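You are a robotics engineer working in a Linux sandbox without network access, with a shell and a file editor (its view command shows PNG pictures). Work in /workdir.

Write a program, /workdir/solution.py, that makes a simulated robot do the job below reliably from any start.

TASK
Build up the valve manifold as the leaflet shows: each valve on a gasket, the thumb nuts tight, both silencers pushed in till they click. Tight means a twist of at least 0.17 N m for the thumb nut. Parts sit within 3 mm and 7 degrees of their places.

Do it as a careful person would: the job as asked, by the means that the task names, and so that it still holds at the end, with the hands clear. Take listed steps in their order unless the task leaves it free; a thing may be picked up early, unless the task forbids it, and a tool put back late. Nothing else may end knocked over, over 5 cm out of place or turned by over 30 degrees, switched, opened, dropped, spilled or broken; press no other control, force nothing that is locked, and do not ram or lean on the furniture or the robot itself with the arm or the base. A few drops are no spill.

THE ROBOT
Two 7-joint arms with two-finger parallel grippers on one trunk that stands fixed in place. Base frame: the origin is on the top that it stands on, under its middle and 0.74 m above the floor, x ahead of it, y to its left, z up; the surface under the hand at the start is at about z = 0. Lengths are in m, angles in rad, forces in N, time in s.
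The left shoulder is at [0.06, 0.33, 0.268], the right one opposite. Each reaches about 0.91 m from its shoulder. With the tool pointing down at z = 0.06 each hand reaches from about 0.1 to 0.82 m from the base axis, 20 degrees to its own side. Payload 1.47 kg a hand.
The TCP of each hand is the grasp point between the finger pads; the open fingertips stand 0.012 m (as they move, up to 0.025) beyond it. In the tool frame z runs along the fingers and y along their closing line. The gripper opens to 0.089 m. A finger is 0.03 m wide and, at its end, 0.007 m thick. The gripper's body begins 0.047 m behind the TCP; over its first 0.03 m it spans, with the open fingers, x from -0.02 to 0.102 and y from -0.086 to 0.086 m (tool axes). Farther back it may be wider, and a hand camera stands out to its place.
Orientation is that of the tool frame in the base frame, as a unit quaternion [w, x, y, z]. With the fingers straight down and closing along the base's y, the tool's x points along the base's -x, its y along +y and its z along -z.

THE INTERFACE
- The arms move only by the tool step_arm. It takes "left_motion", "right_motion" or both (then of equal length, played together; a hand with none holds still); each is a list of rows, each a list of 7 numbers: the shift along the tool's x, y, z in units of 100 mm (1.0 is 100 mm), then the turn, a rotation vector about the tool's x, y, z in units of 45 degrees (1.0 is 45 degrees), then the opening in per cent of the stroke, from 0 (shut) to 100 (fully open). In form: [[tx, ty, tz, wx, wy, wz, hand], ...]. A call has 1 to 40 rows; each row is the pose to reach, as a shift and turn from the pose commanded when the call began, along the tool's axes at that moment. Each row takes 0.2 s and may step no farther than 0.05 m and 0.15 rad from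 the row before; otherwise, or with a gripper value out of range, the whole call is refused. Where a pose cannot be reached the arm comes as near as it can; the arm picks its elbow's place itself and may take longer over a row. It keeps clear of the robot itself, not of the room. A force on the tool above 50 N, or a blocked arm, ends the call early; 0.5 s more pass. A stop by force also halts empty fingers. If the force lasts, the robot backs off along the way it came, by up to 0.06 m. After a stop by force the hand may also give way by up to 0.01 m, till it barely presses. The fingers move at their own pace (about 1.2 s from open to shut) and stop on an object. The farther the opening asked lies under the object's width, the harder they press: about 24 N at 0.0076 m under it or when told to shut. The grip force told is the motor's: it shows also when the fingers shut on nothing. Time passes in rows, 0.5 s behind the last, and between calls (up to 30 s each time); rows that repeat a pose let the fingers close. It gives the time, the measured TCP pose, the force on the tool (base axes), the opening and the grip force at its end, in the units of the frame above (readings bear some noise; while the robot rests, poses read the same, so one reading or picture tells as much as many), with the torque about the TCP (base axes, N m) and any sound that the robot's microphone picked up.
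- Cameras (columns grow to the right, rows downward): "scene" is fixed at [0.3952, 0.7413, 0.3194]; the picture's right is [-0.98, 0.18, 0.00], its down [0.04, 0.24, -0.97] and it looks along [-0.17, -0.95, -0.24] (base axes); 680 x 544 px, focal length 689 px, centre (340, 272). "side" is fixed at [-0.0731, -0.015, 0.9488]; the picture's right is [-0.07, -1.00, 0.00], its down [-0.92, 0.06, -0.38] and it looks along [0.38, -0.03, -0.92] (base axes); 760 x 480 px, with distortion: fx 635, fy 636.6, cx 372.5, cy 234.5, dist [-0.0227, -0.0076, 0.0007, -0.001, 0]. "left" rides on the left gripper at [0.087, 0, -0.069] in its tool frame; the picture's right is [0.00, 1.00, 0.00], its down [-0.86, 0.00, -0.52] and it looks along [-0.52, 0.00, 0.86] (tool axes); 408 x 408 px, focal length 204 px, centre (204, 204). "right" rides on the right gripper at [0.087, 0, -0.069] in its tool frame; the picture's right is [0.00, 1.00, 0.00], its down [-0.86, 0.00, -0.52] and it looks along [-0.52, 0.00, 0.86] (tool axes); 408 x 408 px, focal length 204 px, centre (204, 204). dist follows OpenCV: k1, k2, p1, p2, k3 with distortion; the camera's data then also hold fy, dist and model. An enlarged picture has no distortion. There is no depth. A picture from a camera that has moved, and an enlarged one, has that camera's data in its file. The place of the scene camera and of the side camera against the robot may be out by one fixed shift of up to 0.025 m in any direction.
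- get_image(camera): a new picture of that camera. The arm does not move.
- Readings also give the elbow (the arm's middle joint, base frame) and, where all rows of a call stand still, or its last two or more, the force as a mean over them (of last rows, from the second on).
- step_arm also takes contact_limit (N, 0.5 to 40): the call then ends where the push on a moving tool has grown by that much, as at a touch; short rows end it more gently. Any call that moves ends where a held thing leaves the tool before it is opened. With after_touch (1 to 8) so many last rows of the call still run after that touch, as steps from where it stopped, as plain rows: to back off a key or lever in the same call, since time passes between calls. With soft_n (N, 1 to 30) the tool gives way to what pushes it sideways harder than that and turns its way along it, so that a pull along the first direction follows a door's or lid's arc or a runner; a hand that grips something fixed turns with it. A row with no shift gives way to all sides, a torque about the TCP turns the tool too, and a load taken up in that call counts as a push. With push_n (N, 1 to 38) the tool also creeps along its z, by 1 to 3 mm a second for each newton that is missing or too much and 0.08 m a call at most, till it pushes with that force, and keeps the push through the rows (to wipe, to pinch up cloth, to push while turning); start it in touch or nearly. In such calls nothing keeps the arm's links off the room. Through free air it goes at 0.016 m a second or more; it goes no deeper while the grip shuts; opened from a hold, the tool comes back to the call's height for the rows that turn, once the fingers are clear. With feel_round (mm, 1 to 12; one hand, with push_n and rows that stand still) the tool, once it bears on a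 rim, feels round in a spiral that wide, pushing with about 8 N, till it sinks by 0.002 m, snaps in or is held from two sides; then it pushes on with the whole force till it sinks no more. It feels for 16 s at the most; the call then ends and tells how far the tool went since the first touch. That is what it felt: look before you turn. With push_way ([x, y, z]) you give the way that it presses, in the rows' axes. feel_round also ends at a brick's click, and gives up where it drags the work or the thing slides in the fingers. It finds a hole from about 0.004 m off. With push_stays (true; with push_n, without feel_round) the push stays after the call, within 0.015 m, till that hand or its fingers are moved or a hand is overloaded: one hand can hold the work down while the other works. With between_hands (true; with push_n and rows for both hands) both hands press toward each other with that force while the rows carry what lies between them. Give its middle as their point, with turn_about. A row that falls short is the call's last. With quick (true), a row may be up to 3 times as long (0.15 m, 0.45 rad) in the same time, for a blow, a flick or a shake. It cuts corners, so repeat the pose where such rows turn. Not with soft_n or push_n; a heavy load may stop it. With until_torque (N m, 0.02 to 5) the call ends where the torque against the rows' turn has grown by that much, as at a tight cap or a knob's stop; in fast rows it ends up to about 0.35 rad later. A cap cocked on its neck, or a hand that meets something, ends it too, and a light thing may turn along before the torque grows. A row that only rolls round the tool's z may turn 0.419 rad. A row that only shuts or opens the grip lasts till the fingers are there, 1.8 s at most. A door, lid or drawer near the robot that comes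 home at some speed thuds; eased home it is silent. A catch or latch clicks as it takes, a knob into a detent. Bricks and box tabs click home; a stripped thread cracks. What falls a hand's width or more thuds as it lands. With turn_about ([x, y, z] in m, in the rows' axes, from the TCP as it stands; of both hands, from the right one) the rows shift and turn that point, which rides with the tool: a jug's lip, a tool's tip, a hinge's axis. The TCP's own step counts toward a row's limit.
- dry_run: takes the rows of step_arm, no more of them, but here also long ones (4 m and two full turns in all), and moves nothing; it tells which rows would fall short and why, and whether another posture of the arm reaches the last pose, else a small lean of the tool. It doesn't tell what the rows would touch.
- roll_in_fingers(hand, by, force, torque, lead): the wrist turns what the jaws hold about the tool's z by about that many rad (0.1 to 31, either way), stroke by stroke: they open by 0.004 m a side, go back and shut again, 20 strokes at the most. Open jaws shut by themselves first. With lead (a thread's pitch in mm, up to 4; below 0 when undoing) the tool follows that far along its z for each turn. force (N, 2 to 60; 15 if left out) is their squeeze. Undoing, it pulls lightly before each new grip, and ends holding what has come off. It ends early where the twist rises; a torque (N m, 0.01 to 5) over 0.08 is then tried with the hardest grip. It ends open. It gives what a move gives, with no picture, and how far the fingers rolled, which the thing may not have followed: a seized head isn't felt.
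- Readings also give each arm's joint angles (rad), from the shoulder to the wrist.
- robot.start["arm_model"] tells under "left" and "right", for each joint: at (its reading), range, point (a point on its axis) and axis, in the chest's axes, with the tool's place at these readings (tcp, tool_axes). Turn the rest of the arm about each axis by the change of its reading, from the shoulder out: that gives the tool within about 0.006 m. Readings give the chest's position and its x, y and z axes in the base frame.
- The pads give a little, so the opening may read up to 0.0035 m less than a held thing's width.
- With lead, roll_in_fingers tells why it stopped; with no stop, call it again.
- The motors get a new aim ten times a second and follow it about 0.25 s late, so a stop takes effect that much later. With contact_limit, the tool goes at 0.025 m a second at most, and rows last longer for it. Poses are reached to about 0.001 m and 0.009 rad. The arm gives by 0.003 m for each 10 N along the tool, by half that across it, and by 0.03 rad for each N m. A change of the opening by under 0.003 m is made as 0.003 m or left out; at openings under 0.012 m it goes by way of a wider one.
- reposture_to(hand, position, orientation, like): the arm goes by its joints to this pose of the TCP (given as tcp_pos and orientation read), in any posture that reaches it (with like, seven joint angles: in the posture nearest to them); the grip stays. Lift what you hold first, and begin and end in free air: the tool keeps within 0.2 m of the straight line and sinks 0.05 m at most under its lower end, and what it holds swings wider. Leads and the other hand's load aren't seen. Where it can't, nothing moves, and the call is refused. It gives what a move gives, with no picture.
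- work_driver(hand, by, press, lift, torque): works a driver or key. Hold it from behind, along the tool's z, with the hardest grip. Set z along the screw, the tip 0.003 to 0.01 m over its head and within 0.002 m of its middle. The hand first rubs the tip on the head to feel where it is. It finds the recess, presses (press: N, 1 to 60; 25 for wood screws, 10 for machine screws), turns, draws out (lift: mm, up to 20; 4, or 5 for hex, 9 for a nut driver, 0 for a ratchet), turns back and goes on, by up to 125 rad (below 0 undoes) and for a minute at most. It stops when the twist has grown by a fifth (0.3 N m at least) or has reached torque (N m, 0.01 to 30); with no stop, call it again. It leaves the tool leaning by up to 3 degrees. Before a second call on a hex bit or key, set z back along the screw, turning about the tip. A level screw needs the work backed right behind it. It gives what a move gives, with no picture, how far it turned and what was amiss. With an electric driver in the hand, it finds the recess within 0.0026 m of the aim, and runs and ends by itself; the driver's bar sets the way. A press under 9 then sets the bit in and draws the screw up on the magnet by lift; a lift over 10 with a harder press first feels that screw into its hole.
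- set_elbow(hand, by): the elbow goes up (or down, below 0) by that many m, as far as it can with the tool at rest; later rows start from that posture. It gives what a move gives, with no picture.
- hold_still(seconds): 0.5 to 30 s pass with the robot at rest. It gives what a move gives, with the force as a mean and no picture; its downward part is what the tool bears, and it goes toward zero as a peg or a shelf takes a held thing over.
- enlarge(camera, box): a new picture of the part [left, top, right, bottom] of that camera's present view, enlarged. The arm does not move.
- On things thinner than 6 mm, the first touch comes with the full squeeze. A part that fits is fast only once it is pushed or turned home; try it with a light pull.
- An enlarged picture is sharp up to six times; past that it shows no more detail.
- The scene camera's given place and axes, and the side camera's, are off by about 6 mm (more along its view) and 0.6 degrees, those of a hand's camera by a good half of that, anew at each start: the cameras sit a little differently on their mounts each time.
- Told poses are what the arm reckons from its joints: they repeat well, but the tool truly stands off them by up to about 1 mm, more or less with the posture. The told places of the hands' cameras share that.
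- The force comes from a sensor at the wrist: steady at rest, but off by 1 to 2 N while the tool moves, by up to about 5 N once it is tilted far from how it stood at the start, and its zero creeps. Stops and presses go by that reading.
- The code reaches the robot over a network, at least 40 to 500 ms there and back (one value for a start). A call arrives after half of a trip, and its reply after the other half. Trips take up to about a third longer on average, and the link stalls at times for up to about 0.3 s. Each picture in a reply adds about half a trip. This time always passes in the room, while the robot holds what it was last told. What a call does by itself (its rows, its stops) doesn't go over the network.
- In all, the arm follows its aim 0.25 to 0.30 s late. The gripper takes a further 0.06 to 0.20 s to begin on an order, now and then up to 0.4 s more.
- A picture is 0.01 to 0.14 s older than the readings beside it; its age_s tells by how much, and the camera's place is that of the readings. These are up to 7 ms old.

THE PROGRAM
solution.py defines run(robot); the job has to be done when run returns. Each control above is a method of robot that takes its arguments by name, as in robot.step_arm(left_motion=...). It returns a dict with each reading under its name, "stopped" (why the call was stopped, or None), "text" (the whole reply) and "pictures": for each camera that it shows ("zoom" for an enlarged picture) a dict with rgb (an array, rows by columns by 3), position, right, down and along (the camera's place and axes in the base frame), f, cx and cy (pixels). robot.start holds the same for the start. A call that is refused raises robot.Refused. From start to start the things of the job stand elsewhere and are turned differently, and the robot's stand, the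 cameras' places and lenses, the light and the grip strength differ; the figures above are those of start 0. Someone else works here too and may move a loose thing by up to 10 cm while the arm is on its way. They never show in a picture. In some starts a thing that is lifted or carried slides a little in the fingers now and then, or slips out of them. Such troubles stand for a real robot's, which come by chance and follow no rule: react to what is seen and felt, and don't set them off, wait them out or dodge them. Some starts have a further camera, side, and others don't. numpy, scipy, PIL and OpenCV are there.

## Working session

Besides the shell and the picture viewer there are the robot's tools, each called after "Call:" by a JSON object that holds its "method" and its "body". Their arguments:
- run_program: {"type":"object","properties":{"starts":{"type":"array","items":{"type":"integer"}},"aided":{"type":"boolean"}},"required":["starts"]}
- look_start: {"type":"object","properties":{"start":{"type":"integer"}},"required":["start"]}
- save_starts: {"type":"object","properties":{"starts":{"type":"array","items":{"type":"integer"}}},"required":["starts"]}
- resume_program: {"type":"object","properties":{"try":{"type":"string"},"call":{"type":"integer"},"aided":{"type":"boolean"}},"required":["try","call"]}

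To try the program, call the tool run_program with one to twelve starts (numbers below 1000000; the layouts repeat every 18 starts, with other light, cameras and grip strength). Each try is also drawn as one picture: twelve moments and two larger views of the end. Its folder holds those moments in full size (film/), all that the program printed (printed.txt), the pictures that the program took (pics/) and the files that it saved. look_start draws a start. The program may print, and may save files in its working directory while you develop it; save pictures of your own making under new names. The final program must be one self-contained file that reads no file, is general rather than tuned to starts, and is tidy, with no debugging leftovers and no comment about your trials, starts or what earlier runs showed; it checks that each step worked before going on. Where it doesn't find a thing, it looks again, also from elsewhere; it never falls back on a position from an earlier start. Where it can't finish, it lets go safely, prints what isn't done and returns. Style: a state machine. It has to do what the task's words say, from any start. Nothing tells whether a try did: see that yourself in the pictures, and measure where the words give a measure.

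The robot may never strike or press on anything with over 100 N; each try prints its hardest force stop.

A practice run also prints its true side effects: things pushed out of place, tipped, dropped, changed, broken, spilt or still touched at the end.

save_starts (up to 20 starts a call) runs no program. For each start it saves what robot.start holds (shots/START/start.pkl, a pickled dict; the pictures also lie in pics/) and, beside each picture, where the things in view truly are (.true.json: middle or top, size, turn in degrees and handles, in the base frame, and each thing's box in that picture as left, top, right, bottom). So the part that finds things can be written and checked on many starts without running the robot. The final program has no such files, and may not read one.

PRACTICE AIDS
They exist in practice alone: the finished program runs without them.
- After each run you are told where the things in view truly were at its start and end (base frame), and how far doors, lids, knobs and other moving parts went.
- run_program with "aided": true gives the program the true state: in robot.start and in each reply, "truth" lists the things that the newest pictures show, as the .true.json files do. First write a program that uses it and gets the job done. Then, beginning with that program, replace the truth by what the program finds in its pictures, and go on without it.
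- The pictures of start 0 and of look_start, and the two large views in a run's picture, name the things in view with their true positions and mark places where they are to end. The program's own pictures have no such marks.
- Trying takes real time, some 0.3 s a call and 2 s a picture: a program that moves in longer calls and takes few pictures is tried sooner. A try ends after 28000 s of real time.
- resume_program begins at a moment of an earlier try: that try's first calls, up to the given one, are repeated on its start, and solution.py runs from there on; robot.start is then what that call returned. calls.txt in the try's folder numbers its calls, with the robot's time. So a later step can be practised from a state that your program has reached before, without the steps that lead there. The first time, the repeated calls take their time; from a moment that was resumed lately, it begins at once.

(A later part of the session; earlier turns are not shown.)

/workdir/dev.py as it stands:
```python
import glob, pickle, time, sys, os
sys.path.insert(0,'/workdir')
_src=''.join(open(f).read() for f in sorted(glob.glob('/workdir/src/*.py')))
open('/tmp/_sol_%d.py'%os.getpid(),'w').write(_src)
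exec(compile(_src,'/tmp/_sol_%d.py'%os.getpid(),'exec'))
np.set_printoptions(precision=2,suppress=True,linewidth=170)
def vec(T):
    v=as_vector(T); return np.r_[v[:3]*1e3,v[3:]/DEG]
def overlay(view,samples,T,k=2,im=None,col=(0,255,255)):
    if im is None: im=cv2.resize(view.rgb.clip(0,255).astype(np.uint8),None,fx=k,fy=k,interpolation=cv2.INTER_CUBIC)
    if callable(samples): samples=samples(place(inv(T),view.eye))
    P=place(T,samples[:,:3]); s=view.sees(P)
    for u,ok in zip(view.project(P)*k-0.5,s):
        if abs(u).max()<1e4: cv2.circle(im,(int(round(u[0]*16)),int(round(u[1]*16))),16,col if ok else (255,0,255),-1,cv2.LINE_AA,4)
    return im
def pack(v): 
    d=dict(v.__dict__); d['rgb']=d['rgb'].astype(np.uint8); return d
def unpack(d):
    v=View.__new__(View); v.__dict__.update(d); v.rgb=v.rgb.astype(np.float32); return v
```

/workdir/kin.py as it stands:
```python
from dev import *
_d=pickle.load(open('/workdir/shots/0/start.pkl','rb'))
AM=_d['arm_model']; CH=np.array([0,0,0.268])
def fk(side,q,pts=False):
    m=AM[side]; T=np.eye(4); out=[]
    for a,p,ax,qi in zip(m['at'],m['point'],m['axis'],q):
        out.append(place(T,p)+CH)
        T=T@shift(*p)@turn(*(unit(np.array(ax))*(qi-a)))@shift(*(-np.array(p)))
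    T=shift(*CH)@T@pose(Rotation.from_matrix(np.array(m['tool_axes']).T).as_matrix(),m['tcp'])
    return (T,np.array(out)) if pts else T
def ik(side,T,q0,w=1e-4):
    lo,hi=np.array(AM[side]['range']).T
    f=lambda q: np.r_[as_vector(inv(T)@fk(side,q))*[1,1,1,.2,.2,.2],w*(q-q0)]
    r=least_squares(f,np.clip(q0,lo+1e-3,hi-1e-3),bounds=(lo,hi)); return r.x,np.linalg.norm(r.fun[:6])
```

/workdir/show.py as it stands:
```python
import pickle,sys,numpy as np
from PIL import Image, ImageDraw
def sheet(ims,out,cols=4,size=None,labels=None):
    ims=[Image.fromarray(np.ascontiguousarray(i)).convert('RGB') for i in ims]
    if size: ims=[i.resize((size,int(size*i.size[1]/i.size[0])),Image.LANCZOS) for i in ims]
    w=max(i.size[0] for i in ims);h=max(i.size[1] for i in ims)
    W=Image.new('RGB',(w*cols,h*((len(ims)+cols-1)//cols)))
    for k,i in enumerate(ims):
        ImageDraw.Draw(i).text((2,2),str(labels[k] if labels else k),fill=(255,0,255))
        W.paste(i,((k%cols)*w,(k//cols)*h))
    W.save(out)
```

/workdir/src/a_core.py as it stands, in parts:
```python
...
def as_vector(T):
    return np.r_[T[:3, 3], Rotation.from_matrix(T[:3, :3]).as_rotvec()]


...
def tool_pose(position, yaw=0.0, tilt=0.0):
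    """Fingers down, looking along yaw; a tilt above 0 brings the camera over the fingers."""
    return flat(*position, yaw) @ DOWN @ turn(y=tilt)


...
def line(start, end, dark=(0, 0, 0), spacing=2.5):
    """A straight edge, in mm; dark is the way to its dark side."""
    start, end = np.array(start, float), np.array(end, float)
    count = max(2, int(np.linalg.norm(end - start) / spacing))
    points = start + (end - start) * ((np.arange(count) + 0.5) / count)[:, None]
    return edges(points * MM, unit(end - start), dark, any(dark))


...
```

Call:
{"method": "run_program", "body": {"starts": [0,20,21], "aided": true}}

```text
start 0: the program crashed; ended at 61 s after 59 calls; force stops 0; side effects: none; picture: runs/018_start0/film.png
truly, at the start (base frame, m): valve gasket middle [0.268, 0.276, 0.019], turned -90.0 degrees; solenoid valve middle [0.367, 0.168, 0.019], turned -90.0 degrees; valve gasket middle [0.268, 0.222, 0.019], turned -90.0 degrees; solenoid valve middle [0.367, 0.276, 0.019], turned -90.0 degrees; valve gasket middle [0.268, 0.168, 0.019], turned -90.0 degrees; solenoid valve middle [0.367, 0.222, 0.019], turned -90.0 degrees; thumb nut middle [0.261, -0.252, 0.013], turned 91.0 degrees; thumb nut middle [0.287, -0.29, 0.013], turned -3.0 degrees; thumb nut middle [0.263, -0.36, 0.013], turned 91.0 degrees; silencer middle [0.331, -0.275, 0.033], turned 91.0 degrees; silencer middle [0.332, -0.335, 0.033], turned 91.0 degrees; leaflet middle [0.538, -0.04, 0.133], turned -90.0 degrees; valve manifold middle [0.303, -0.04, 0.038], turned -90.0 degrees; grey valve tray middle [0.323, 0.222, 0.009], turned -90.0 degrees; yellow parts tray middle [0.297, -0.306, 0.011], turned -89.0 degrees
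truly, at the end (base frame, m): valve gasket middle [0.268, 0.276, 0.019], turned -90.0 degrees; solenoid valve middle [0.367, 0.168, 0.019], turned -90.0 degrees; valve gasket middle [0.268, 0.222, 0.019], turned -90.0 degrees; solenoid valve middle [0.367, 0.276, 0.019], turned -90.0 degrees; valve gasket middle [0.268, 0.168, 0.019], turned -90.0 degrees; solenoid valve middle [0.367, 0.222, 0.019], turned -90.0 degrees; thumb nut middle [0.261, -0.252, 0.013], turned 91.0 degrees; thumb nut middle [0.287, -0.29, 0.013], turned -3.0 degrees; thumb nut middle [0.263, -0.36, 0.013], turned 91.0 degrees; silencer middle [0.331, -0.275, 0.033], turned 91.0 degrees; silencer middle [0.332, -0.335, 0.033], turned 91.0 degrees; leaflet middle [0.538, -0.04, 0.133], turned -90.0 degrees; valve manifold middle [0.303, -0.04, 0.038], turned -90.0 degrees; blue t-shirt middle [0.302, -0.569, 0.04], its own corners (two of the hem, then the upper outer ends) [[0.347, -0.628, 0.006], [0.298, -0.592, 0.005], [0.309, -0.47, 0.005], [0.385, -0.608, 0.005]], the middle of its top edge [0.295, -0.544, 0.061], 17% lying open; shirt basket middle [0.3, -0.565, 0.025], turned -90.0 degrees; yellow parts tray middle [0.297, -0.306, 0.011], turned -89.0 degrees
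Traceback (most recent call last):
  File "solution.py", line 2, in run
    def run(robot): main(robot)
                    ~~~~^^^^^^^
  File "<string>", line 96, in main
  File "/tmp/_sol_2955.py", line 939, in run
    state = getattr(self, state.name.lower())()
  File "<string>", line 65, in g
  File "<string>", line 85, in save
_pickle.PicklingError: Can't pickle <class '<run_path>.Wrap'>: import of module '<run_path>' failed

start 20: the program crashed; ended at 97 s after 70 calls; force stops 0; side effects: pressed on wallx- with the arm or base; picture: runs/018_start20/film.png
truly, at the start (base frame, m): valve gasket middle [0.268, 0.376, 0.019], turned -90.0 degrees; solenoid valve middle [0.367, 0.268, 0.019], turned -90.0 degrees; valve gasket middle [0.268, 0.322, 0.019], turned -90.0 degrees; solenoid valve middle [0.367, 0.376, 0.019], turned -90.0 degrees; valve gasket middle [0.268, 0.268, 0.019], turned -90.0 degrees; solenoid valve middle [0.367, 0.322, 0.019], turned -90.0 degrees; thumb nut middle [0.278, -0.146, 0.013], turned 162.0 degrees; thumb nut middle [0.254, -0.195, 0.013], turned 162.0 degrees; thumb nut middle [0.33, -0.257, 0.013], turned -64.0 degrees; silencer middle [0.354, -0.158, 0.013], turned -96.0 degrees; silencer middle [0.327, -0.208, 0.013], turned 15.0 degrees; leaflet middle [0.538, 0.06, 0.133], turned -90.0 degrees; grey valve tray middle [0.323, 0.322, 0.009], turned -90.0 degrees; valve manifold middle [0.303, 0.06, 0.038], turned -90.0 degrees; yellow parts tray middle [0.303, -0.202, 0.011], turned -90.0 degrees; orange t-shirt middle [0.301, 0.591, 0.04], its own corners (two of the hem, then the upper outer ends) [[0.346, 0.532, 0.006], [0.298, 0.568, 0.005], [0.308, 0.69, 0.005], [0.385, 0.552, 0.005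]], the middle of its top edge [0.295, 0.616, 0.061], 17% lying open
truly, at the end (base frame, m): valve gasket middle [0.268, 0.376, 0.019], turned -90.0 degrees; solenoid valve middle [0.367, 0.268, 0.019], turned -90.0 degrees; valve gasket middle [0.268, 0.322, 0.019], turned -90.0 degrees; solenoid valve middle [0.367, 0.376, 0.019], turned -90.0 degrees; valve gasket middle [0.268, 0.268, 0.019], turned -90.0 degrees; solenoid valve middle [0.367, 0.322, 0.019], turned -90.0 degrees; thumb nut middle [0.278, -0.146, 0.013], turned 162.0 degrees; thumb nut middle [0.254, -0.195, 0.013], turned 162.0 degrees; thumb nut middle [0.33, -0.257, 0.013], turned -64.0 degrees; silencer middle [0.354, -0.158, 0.013], turned -96.0 degrees; silencer middle [0.327, -0.208, 0.013], turned 15.0 degrees; leaflet middle [0.538, 0.06, 0.133], turned -90.0 degrees; valve manifold middle [0.303, 0.06, 0.038], turned -90.0 degrees; blue t-shirt middle [0.302, -0.469, 0.04], its own corners (two of the hem, then the upper outer ends) [[0.347, -0.528, 0.006], [0.298, -0.492, 0.005], [0.309, -0.37, 0.005], [0.385, -0.508, 0.005]], the middle of its top edge [0.295, -0.444, 0.061], 17% lying open; shirt basket middle [0.3, -0.465, 0.025], turned -90.0 degrees; yellow parts tray middle [0.303, -0.202, 0.011], turned -90.0 degrees
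CALIBRATE: the right hand was stopped: stopped in row 9 (right hand): the arm was blocked (forearm on something outside); the commanded pose is now the measured one
CALIBRATE: the right hand was stopped: stopped in row 4 (right hand): the arm was blocked; the commanded pose is now the measured one
Traceback (most recent call last):
  File "solution.py", line 2, in run
    def run(robot): main(robot)
                    ~~~~^^^^^^^
  File "<string>", line 96, in main
  File "/tmp/_sol_2947.py", line 939, in run
    state = getattr(self, state.name.lower())()
  File "<string>", line 65, in g
  File "<string>", line 85, in save
_pickle.PicklingError: Can't pickle <class '<run_path>.Wrap'>: import of module '<run_path>' failed

start 21: the program crashed; ended at 62 s after 59 calls; force stops 0; side effects: none; picture: runs/018_start21/film.png
truly, at the start (base frame, m): valve gasket middle [0.201, 0.313, 0.019], turned -85.0 degrees; solenoid valve middle [0.309, 0.213, 0.019], turned -85.0 degrees; valve gasket middle [0.206, 0.259, 0.019], turned -85.0 degrees; solenoid valve middle [0.3, 0.321, 0.019], turned -85.0 degrees; valve gasket middle [0.21, 0.205, 0.019], turned -85.0 degrees; solenoid valve middle [0.304, 0.267, 0.019], turned -85.0 degrees; thumb nut middle [0.247, -0.201, 0.013], turned -31.0 degrees; thumb nut middle [0.219, -0.247, 0.013], turned 89.0 degrees; thumb nut middle [0.231, -0.294, 0.013], turned 116.0 degrees; silencer middle [0.263, -0.242, 0.013], turned 105.0 degrees; silencer middle [0.3, -0.262, 0.013], turned 116.0 degrees; leaflet middle [0.488, 0.01, 0.133], turned -90.0 degrees; valve manifold middle [0.253, 0.01, 0.038], turned -90.0 degrees; yellow parts tray middle [0.254, -0.248, 0.011], turned -91.0 degrees;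 grey valve tray middle [0.26, 0.263, 0.009], turned -85.0 degrees; folded blue t-shirt middle [0.503, -0.483, 0.031], turned -89.0 degrees
truly, at the end (base frame, m): valve gasket middle [0.201, 0.313, 0.019], turned -85.0 degrees; solenoid valve middle [0.309, 0.213, 0.019], turned -85.0 degrees; valve gasket middle [0.206, 0.259, 0.019], turned -85.0 degrees; solenoid valve middle [0.3, 0.321, 0.019], turned -85.0 degrees; valve gasket middle [0.21, 0.205, 0.019], turned -85.0 degrees; solenoid valve middle [0.304, 0.267, 0.019], turned -85.0 degrees; thumb nut middle [0.247, -0.201, 0.013], turned -31.0 degrees; thumb nut middle [0.219, -0.247, 0.013], turned 89.0 degrees; thumb nut middle [0.231, -0.294, 0.013], turned 116.0 degrees; silencer middle [0.263, -0.242, 0.013], turned 105.0 degrees; silencer middle [0.3, -0.262, 0.013], turned 116.0 degrees; leaflet middle [0.488, 0.01, 0.133], turned -90.0 degrees; valve manifold middle [0.253, 0.01, 0.038], turned -90.0 degrees; blue t-shirt middle [0.252, -0.519, 0.04], its own corners (two of the hem, then the upper outer ends) [[0.297, -0.578, 0.006], [0.248, -0.542, 0.005], [0.259, -0.42, 0.005], [0.335, -0.558, 0.005]], the middle of its top edge [0.245, -0.494, 0.061], 17% lying open; shirt basket middle [0.25, -0.515, 0.025], turned -90.0 degrees; yellow parts tray middle [0.254, -0.248, 0.011], turned -91.0 degrees
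Traceback (most recent call last):
  File "solution.py", line 2, in run
    def run(robot): main(robot)
                    ~~~~^^^^^^^
  File "<string>", line 96, in main
  File "/tmp/_sol_2939.py", line 939, in run
    state = getattr(self, state.name.lower())()
  File "<string>", line 65, in g
  File "<string>", line 85, in save
_pickle.PicklingError: Can't pickle <class '<run_path>.Wrap'>: import of module '<run_path>' failed
```

```bash
cd /workdir && cut -c1-330 runs/018_start20/o.txt | head -30; head -50 runs/018_start20/calls.txt | tr '\n' ';'; cut -c1-200 runs/018_start0/o.txt | head
```

```text
GET_READY #0 0s 
   #1 1s {} 1 | None | [383.6 258.3 320.5] F [-0.1, 0.1, -0.1] T [-0.02, 0.0, 0.0] w 0.0888 0.1 q7 -2.347 left joints allow a turn about the tool's z of=[1.571, -6.109]
   #3 5s {} 8 | None | [300.1 480.7 299.8] F [0.2, 0.0, 0.2] T [0.0, 0.03, 0.0] w 0.0888 0.2 q7 -1.895 left joints allow a turn about the tool's z of=[1.92, -6.283]
   #4 6s {} 2 | None | [458.  -66.6 319.8] F [-0.2, 0.0, -0.2] T [0.0, -0.03, 0.0] w 0.0888 0.1 q7 -2.559 right joints allow a turn about the tool's z of=[5.585, -0.349]
   #6 11s {} 8 | None | [ 299.8 -480.5  301.2] F [-0.3, 0.1, -0.1] T [-0.02, -0.03, 0.0] w 0.0888 0.1 q7 -1.911 right joints allow a turn about the tool's z of=[6.283, -1.92]
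CALIBRATE #6 11s 
   #7 12s {} 1 | None | [300.5 480.4 299.8] F [-0.1, 0.0, 0.0] T [0.01, -0.01, -0.01] w 0.0888 0.1 q7 -1.895 left joints allow a turn about the tool's z of=[1.92, -6.283]
   #9 16s {} 14 | None | [300.6 -45.7 180.9] F [0.1, -0.1, -0.1] T [0.0, 0.04, 0.05] w 0.0888 0.1 q7 -2.267 right joints allow a turn about the tool's z of=[5.411, -1.92]
   #12 19s {} 5 | None | [301.5  43.8 181.3] F [-0.1, -0.1, 0.1] T [-0.01, 0.02, 0.03] w 0.0888 0.1 q7 -2.41 right joints allow a turn about the tool's z of=[5.76, -0.698]
   #15 21s {} 4 | None | [316.6  64.7 143.6] F [-0.3, 0.0, 0.2] T [-0.01, -0.02, 0.05] w 0.0888 0.1 q7 -2.688 right joints allow a turn about the tool's z of=[6.109, -0.349]
   #18 26s {} 14 | None | [305.8  65.2 133. ] F [-0.2, 0.1, 0.1] T [-0.01, -0.03, 0.0] w 0.0888 0.1 q7 -1.127 right joints allow a turn about the tool's z of=[2.618, -2.269]
   #21 30s {} 14 | None | [296.5  65.4 133.3] F [-0.3, -0.1, -0.1] T [0.02, -0.06, 0.0] w 0.0888 0.1 q7 0.192 right joints allow a turn about the tool's z of=[0.873, -3.665]
   #24 36s {} 17 | None | [306.5  65.1 133.6] F [0.0, 0.2, -0.1] T [-0.02, -0.04, 0.01] w 0.0888 0.0 q7 -1.241 right joints allow a turn about the tool's z of=[0.873, -2.094]
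   #27 39s {} 10 | None | [306.4  65.7 122.9] F [-0.1, 0.1, -0.2] T [0.0, -0.07, -0.05] w 0.0888 0.2 q7 -1.852 right joints allow a turn about the tool's z of=[2.094, -1.571]
   #30 42s {} 6 | None | [306.3 115.6 123.5] F [0.0, 0.0, -0.1] T [-0.01, -0.01, 0.0] w 0.0888 0.0 q7 -2.337 right joints allow a turn about the tool's z of=[5.236, -0.873]
   #33 45s {} 5 | None | [306.5  15.8 123.2] F [-0.3, 0.1, -0.2] T [-0.02, -0.03, 0.0] w 0.0888 0.0 q7 -2.194 right joints allow a turn about the tool's z of=[5.934, -1.571]
   #35 50s {} 14 | stopped in row 9 (right hand): the arm was blocked (forearm on something outside); the commanded pose is now the measured one | [ 306.6 -241.8  219. ] F [-0.2, 0.1, 0.1] T [-0.01, -0.01, -0.01] w 0.0888 0.0 q7 -1.723 right joints allow a turn about the tool's z of=[6.109, -2.094] the right forearm leant on som
PRINT CALIBRATE: the right hand was stopped: stopped in row 9 (right hand): the arm was blocked (forearm on something outside); the commanded pose is now the measured one
RECOVER #35 50s 
   #36 52s {} 1 | None | [ 306.6 -241.8  219. ] F [-0.2, 0.1, 0.0] T [-0.03, -0.02, -0.01] w 0.0888 0.1 q7 -1.723 right joints allow a turn about the tool's z of=[6.109, -2.094] hardest press of base, trunk or arm so far=126 N stops so far=1
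   #37 53s {} 2 | None | [ 306.4 -241.4  258.9] F [-0.2, 0.0, -0.2] T [0.0, -0.03, -0.01] w 0.0888 0.1 q7 -1.733 right joints allow a turn about the tool's z of=[6.109, -2.269] hardest press of base, trunk or arm so far=126 N stops so far=1
CALIBRATE #37 53s 
   #38 56s {} 7 | stopped in row 4 (right hand): the arm was blocked; the commanded pose is now the measured one | [ 306.5 -296.6  270.5] F [-0.4, -0.2, 0.0] T [0.03, -0.06, -0.01] w 0.0888 0.1 q7 -1.791 right joints allow a turn about the tool's z of=[6.283, -2.269] the right forearm leant on something, up to 161 N= hardest pre
PRINT CALIBRATE: the right hand was stopped: stopped in row 4 (right hand): the arm was blocked; the commanded pose is now the measured one
RECOVER #38 56s 
   #39 57s {} 1 | None | [ 306.6 -296.5  270.4] F [-0.3, -0.1, -0.1] T [0.01, -0.04, -0.01] w 0.0888 0.0 q7 -1.791 right joints allow a turn about the tool's z of=[6.283, -2.269] hardest press of base, trunk or arm so far=161 N stops so far=2
   #40 58s {} 2 | None | [ 306.7 -296.4  311. ] F [-0.1, -0.2, -0.1] T [0.04, -0.01, -0.01] w 0.0888 0.0 q7 -1.803 right joints allow a turn about the tool's z of=[6.283, -2.443] hardest press of base, trunk or arm so far=161 N stops so far=2
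   #41 59s {} 1 | None | [ 306.4 -296.7  319.7] F [0.2, 0.3, 0.1] T [-0.03, 0.02, -0.01] w 0.0888 0.0 q7 -1.805 right joints allow a turn about the tool's z of=[6.283, -2.443] hardest press of base, trunk or arm so far=161 N stops so far=2
CALIBRATE #42 61s 
   #43 63s {} 8 | None | [ 299.8 -480.6  300.9] F [-0.1, 0.0, 0.0] T [-0.01, -0.01, 0.0] w 0.0888 0.0 q7 -1.897 right joints allow a turn about the tool's z of=[6.283, -1.92] hardest press of base, trunk or arm so far=161 N stops so far=2
1 0.9 s step_arm;2 2.2 s reposture_to;3 4.8 s step_arm;4 6.1 s step_arm;5 8.2 s reposture_to;6 10.7 s step_arm;7 11.8 s step_arm;8 12.2 s dry_run;9 15.9 s step_arm;10 16.2 s enlarge;11 16.8 s dry_run;12 18.7 s step_arm;13 19.0 s enlarge;14 19.5 s dry_run;15 21.2 s step_arm;16 21.5 s enlarge;17 22.1 s dry_run;18 25.7 s step_arm;19 26.1 s enlarge;20 26.6 s dry_run;21 30.4 s step_arm;22 30.7 s enlarge;23 31.2 s dry_run;24 35.5 s step_arm;25 35.8 s enlarge;26 36.3 s dry_run;27 39.2 s step_arm;28 39.5 s enlarge;29 40.0 s dry_run;30 42.1 s step_arm;31 42.5 s enlarge;32 43.0 s dry_run;33 44.9 s step_arm;34 45.3 s enlarge;35 50.4 s step_arm;36 51.5 s step_arm;37 52.9 s step_arm;38 55.5 s step_arm;39 56.6 s step_arm;40 58.0 s step_arm;41 59.1 s step_arm;42 60.9 s reposture_to;43 63.3 s step_arm;44 63.6 s dry_run;45 67.3 s step_arm;46 67.7 s enlarge;47 68.2 s dry_run;48 69.9 s step_arm;49 70.2 s enlarge;50 70.7 s dry_run;GET_READY #0 0s 
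   #1 1s {} 1 | None | [379.4  96.8 319.5] F [-0.2, 0.3, -0.1] T [-0.05, -0.03, -0.01] w 0.0889 0.0 q7 -2.459 left joints allow a turn about the tool's z of=[0.698, -5.76]
   #3 5s {} 8 | None | [300.  480.6 301.3] F [-0.1, 0.2, 0.1] T [-0.02, -0.03, 0.0] w 0.0889 0.0 q7 -1.913 left joints allow a turn about the tool's z of=[1.92, -6.283]
   #4 6s {} 1 | None | [ 377.4 -268.6  366.3] F [0.1, 0.0, -0.1] T [0.0, 0.02, -0.01] w 0.0889 0.2 q7 -2.436 right joints allow a turn about the tool's z of=[6.283, -1.571]
   #6 9s {} 8 | None | [ 301.  -480.9  300.1] F [-0.3, -0.1, 0.1] T [0.0, -0.05, 0.01] w 0.0889 0.1 q7 -1.918 right joints allow a turn about the tool's z of=[6.283, -1.92]
CALIBRATE #6 9s 
   #7 10s {} 1 | None | [300.  479.6 301.3] F [-0.1, 0.2, 0.0] T [-0.03, -0.02, 0.0] w 0.0889 0.0 q7 -1.915 left joints allow a turn about the tool's z of=[1.92, -6.283]
   #9 14s {} 14 | None | [300.5 -45.7 181.8] F [-0.1, 0.1, 0.1] T [-0.05, -0.01, -0.03] w 0.0889 0.0 q7 -2.265 right joints allow a turn about the tool's z of=[5.411, -1.92]
   #12 15s {} 4 | None | [313.6 -45.2 143.2] F [-0.1, 0.4, -0.1] T [-0.07, 0.0, -0.01] w 0.0889 0.1 q7 -2.737 right joints allow a turn about the tool's z of=[5.236, -0.349]
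   #15 19s {} 14 | None | [303.5 -45.1 133.7] F [-0.1, 0.0, 0.0] T [0.0, -0.03, -0.01] w 0.0889 0.1 q7 -0.663 right joints allow a turn about the tool's z of=[3.84, -2.967]
```

View /workdir/runs/018_start20/film.png

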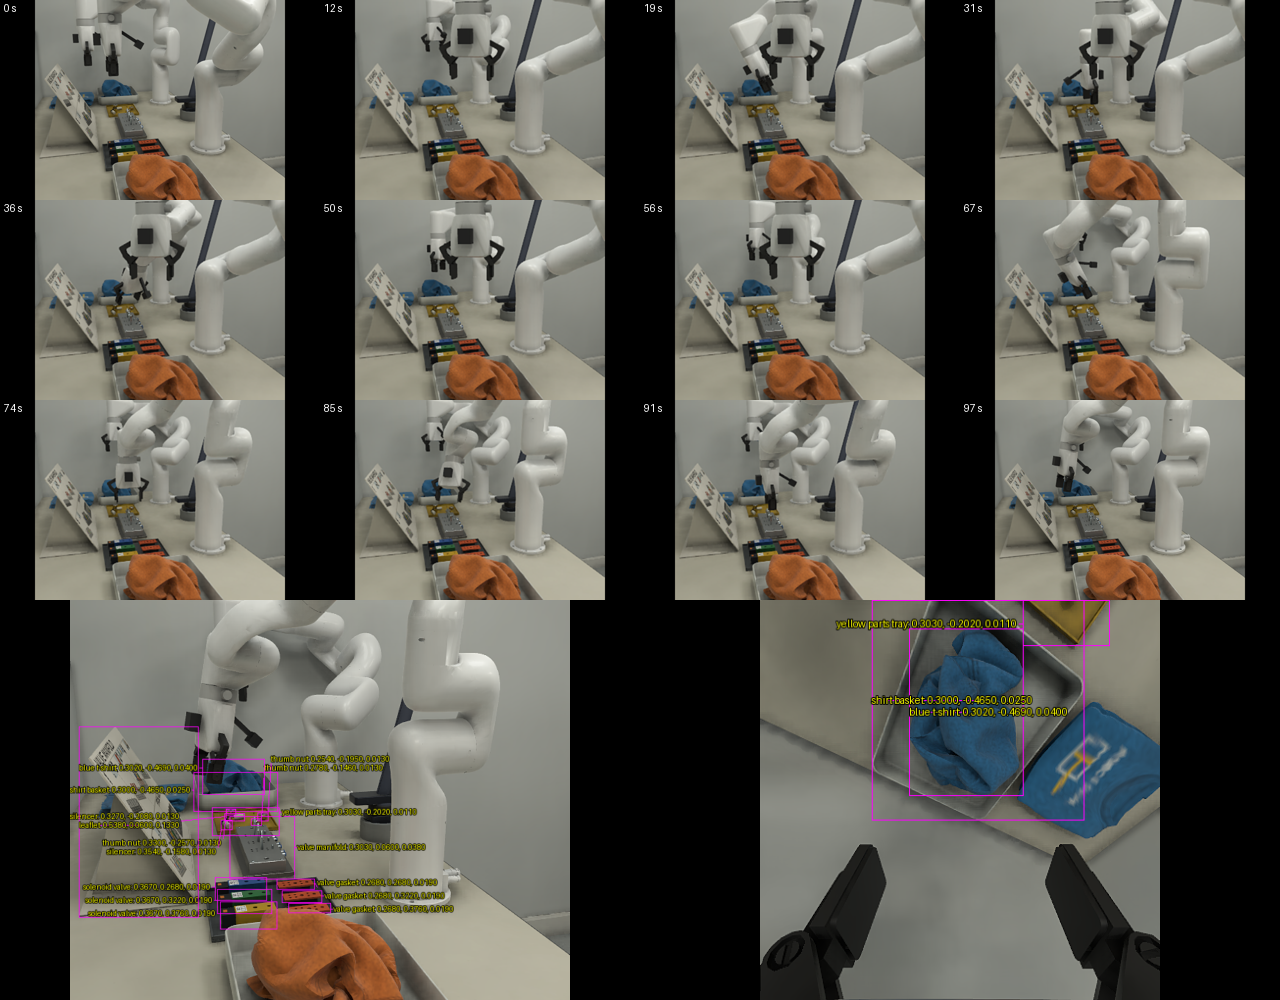

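```bash
cd /workdir && ls runs/018_start20/film shots/2 shots/2/pics; python3 - <<'EOF'
from dev import *
from show import sheet
ims=[];lab=[]
for s in range(18):
    d=pickle.load(open(f'shots/{s}/start.pkl','rb'))
    print(s,d['left_elbow'],d['right_elbow'],d['left_tcp_pos'],d['right_tcp_pos'],list(d['pictures']),np.round(d['pictures']['scene']['position'],2))
    ims.append(d['pictures']['scene']['rgb']); lab.append(s)
sheet(ims,'v/scenes.png',5,340,lab)
EOF
```

```text
runs/018_start20/film:
00_0s.png
01_12s.png
02_19s.png
03_31s.png
04_36s.png
05_50s.png
06_56s.png
07_67s.png
08_74s.png
09_85s.png
10_91s.png
11_97s.png

shots/2:
pics
start.pkl

shots/2/pics:
000_left.json
000_left.png
000_left.true.json
000_right.json
000_right.png
000_right.true.json
000_scene.json
000_scene.png
000_scene.true.json
000_side.json
000_side.png
000_side.true.json
0 [0.0451, 0.3618, 0.5639] [0.0428, -0.507, 0.506] [0.3794, 0.0968, 0.3047] [0.3774, -0.2686, 0.3664] ['scene', 'right', 'left', 'side'] [0.4  0.74 0.32]
1 [0.1772, 0.276, 0.5361] [0.0549, -0.303, 0.5641] [0.5103, 0.0126, 0.3283] [0.1984, -0.7057, 0.3114] ['scene', 'right', 'left', 'side'] [0.19 0.97 0.51]
2 [0.0581, 0.483, 0.523] [0.0489, -0.3651, 0.563] [0.4015, 0.2301, 0.2628] [0.3788, -0.0984, 0.3648] ['scene', 'right', 'left', 'side'] [0.2  0.85 0.38]
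3 [0.008, 0.3891, 0.5549] [0.0871, -0.4438, 0.5419] [0.403, 0.228, 0.2882] [0.4255, -0.1841, 0.3062] ['scene', 'right', 'left', 'side'] [0.49 1.11 0.41]
4 [0.08, 0.337, 0.565] [0.0341, -0.5179, 0.497] [0.4462, 0.1218, 0.2771] [0.3761, -0.2693, 0.3063] ['scene', 'right', 'left', 'side'] [0.3  0.74 0.41]
5 [0.0171, 0.3822, 0.558] [0.049, -0.3909, 0.559] [0.4084, 0.2172, 0.2714] [0.3743, -0.1165, 0.345] ['scene', 'right', 'left', 'side'] [0.15 0.78 0.42]
6 [0.0631, 0.4301, 0.548] [0.0339, -0.434, 0.5459] [0.4497, 0.2504, 0.3171] [0.3573, -0.1611, 0.3559] ['scene', 'right', 'left', 'side'] [0.52 0.74 0.42]
7 [0.105, 0.3061, 0.5611] [0.071, -0.47, 0.5311] [0.4813, 0.1042, 0.3053] [0.4103, -0.2143, 0.3197] ['scene', 'right', 'left', 'side'] [0.56 0.69 0.37]
8 [0.0439, 0.3421, 0.5652] [0.1451, -0.4489, 0.5271] [0.3823, 0.0825, 0.3433] [0.5495, -0.3306, 0.3427] ['scene', 'right', 'left', 'side'] [0.3  0.79 0.35]
9 [0.0469, 0.359, 0.564] [0.0652, -0.483, 0.523] [0.3809, 0.0922, 0.3016] [0.4043, -0.2247, 0.2746] ['scene', 'right', 'left', 'side'] [-0.09 -0.02  0.76]
10 [0.0691, 0.5191, 0.498] [0.0411, -0.3932, 0.558] [0.3904, 0.2486, 0.3218] [0.3718, -0.1245, 0.3341] ['scene', 'right', 'left', 'side'] [-0.08  0.01  0.76]
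11 [0.067, 0.3149, 0.5651] [0.0511, -0.3091, 0.5651] [0.3195, -0.0257, 0.3662] [0.2012, -0.7049, 0.366] ['scene', 'right', 'left', 'side'] [0.46 0.59 0.44]
12 [0.1631, 0.24, 0.5318] [0.047, -0.3069, 0.5648] [0.4579, -0.0643, 0.2363] [0.195, -0.7071, 0.3315] ['scene', 'right', 'left', 'side'] [0.57 0.57 0.38]
13 [0.038, 0.4139, 0.553] [0.03, -0.412, 0.553] [0.3655, 0.1407, 0.322] [0.3616, -0.1498, 0.3592] ['scene', 'right', 'left', 'side'] [0.2  0.8  0.41]
14 [0.058, 0.3269, 0.5661] [0.0819, -0.2971, 0.563] [0.3882, 0.0543, 0.3267] [0.4882, -0.4292, 0.3269] ['scene', 'right', 'left', 'side'] [0.34 1.08 0.42]
15 [0.1411, 0.2978, 0.5531] [0.0789, -0.541, 0.4772] [0.5003, 0.0735, 0.3518] [0.4059, -0.2739, 0.2834] ['scene', 'right', 'left', 'side'] [-0.08 -0.01  0.76]
16 [0.0292, 0.3728, 0.5609] [0.1149, -0.451, 0.5339] [0.4182, 0.1984, 0.2973] [0.4599, -0.2022, 0.2608] ['scene', 'right', 'left', 'side'] [0.49 0.76 0.33]
17 [0.1448, 0.267, 0.5461] [0.0571, -0.308, 0.5651] [0.4624, -0.015, 0.3396] [0.0702, -0.7306, 0.2616] ['scene', 'right', 'left', 'side'] [0.4  0.59 0.48]
```

View /workdir/v/scenes.png

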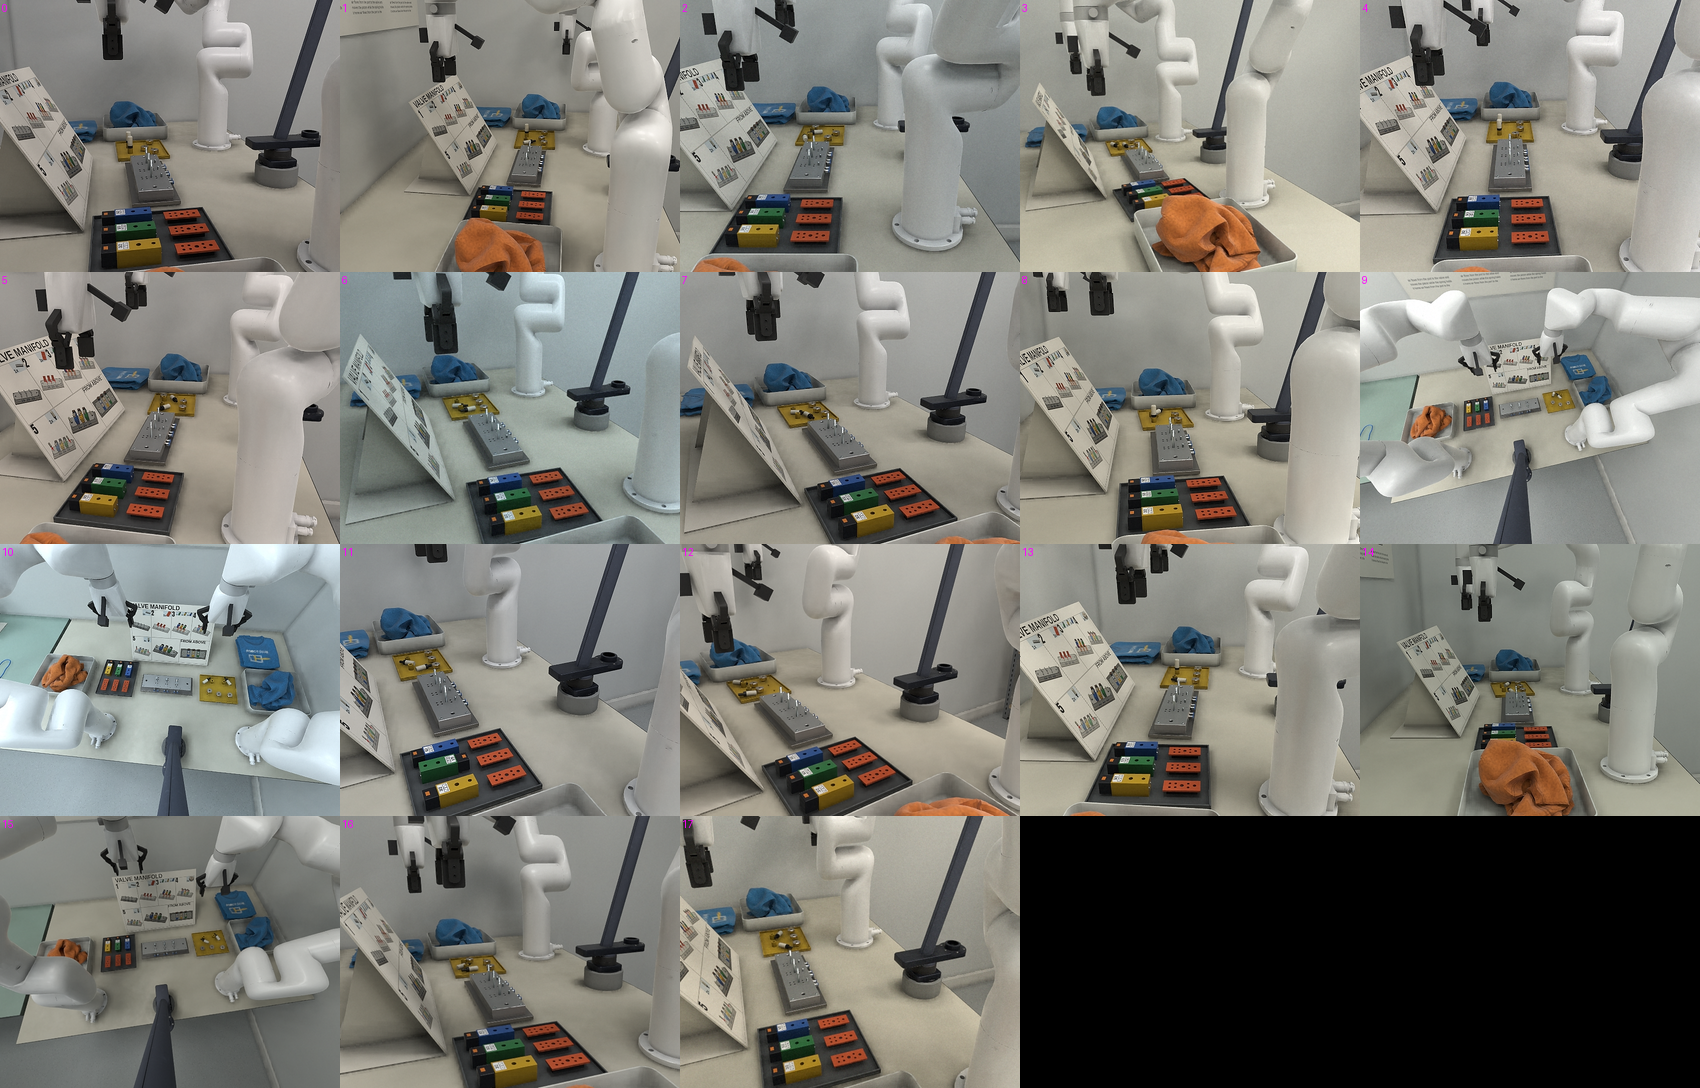

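```bash
cd /workdir && python3 - <<'EOF'
from dev import *
from show import sheet
ims=[]
for s,cam in((2,'scene'),(10,'scene'),(0,'scene'),(2,'side')):
    d=pickle.load(open(f'shots/{s}/start.pkl','rb')); p=d['pictures'][cam]; im=p['rgb'].copy()
    def pr(P):
        e=np.array(P)-p['position']; z=e@p['along']; return (int(p['cx']+p['f']*(e@p['right'])/z),int(p['cy']+p['f']*(e@p['down'])/z))
    for y in np.arange(-0.6,-0.86,-0.05):
        cv2.line(im,pr((0.0,y,0)),pr((0.15,y,0)),(255,0,0),1); cv2.putText(im,f'{y:.2f}',pr((0.0,y,0)),0,0.3,(255,0,255))
    for x in np.arange(0.65,0.95,0.05):
        cv2.line(im,pr((x,-0.3,0)),pr((x,-0.2,0)),(0,0,255),1); cv2.putText(im,f'{x:.2f}',pr((x,-0.3,0)),0,0.3,(255,0,255))
    ims.append(im)
sheet(ims,'v/wall.png',2)
from kin import *
for side,sg in(('right',-1),('left',1)):
  for p in((0.3,0.3,0.04),(0.3,0.45,0.04),(0.25,0.2,0.04),(0.3,0.04,0.1),(0.3,-0.11,0.1),(0.34,0.28,0.32),(0.3,0.4,0.28)):
    T=tool_pose((p[0],sg*p[1],p[2]),sg*90*DEG)
    f=lambda q: np.r_[as_vector(inv(T)@fk(side,q))*[1,1,1,.2,.2,.2],1e-2*q[2]]
    r=least_squares(f,[0.3,-0.3,0,2.3,0,1.2,-1.5]); print(side,p,r.x,fk(side,r.x,True)[1][3])
print(fk('right',POSTURE,True)[1])
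EOF
```

```text
right (0.3, 0.3, 0.04) [ 0.12 -0.36  0.    3.05  0.    0.45 -1.45] [ 0.01 -0.34  0.56]
right (0.3, 0.45, 0.04) [-0.46 -0.25  0.    2.96  0.    0.43 -2.03] [ 0.04 -0.32  0.56]
right (0.25, 0.2, 0.04) [ 0.6  -0.41  0.    3.09  0.    0.47 -0.97] [ 0.   -0.37  0.56]
right (0.3, 0.04, 0.1) [ 0.88 -0.09  0.    2.56  0.    0.68 -0.69] [ 0.08 -0.31  0.56]
right (0.3, -0.11, 0.1) [ 1.07  0.27 -0.    2.09  0.    0.78 -0.5 ] [ 0.12 -0.22  0.54]
right (0.34, 0.28, 0.32) [ 0.18 -0.67 -0.    2.36  0.    1.45 -1.39] [-0.08 -0.35  0.53]
right (0.3, 0.4, 0.28) [-0.28 -0.81  0.    2.55  0.    1.4  -1.85] [-0.11 -0.28  0.51]
left (0.3, 0.3, 0.04) [ 0.12 -0.36  0.    3.05  0.    0.45 -1.45] [0.01 0.34 0.56]
left (0.3, 0.45, 0.04) [-0.46 -0.25 -0.    2.96 -0.    0.43 -2.03] [0.04 0.32 0.56]
left (0.25, 0.2, 0.04) [ 0.6  -0.41  0.    3.09  0.    0.47 -0.97] [0.   0.37 0.56]
left (0.3, 0.04, 0.1) [ 0.88 -0.09  0.    2.56 -0.    0.68 -0.69] [0.08 0.31 0.56]
left (0.3, -0.11, 0.1) [ 1.07  0.27  0.    2.09 -0.    0.78 -0.5 ] [0.12 0.22 0.54]
left (0.34, 0.28, 0.32) [ 0.18 -0.67 -0.    2.36 -0.    1.45 -1.39] [-0.08  0.35  0.53]
left (0.3, 0.4, 0.28) [-0.28 -0.81  0.    2.55  0.    1.4  -1.85] [-0.11  0.28  0.51]
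[[ 0.06 -0.33  0.27]
 [ 0.06 -0.33  0.27]
 [-0.   -0.55  0.45]
 [ 0.04 -0.54  0.48]
 [ 0.32 -0.34  0.54]
 [ 0.32 -0.34  0.54]
 [ 0.38 -0.29  0.44]]
```

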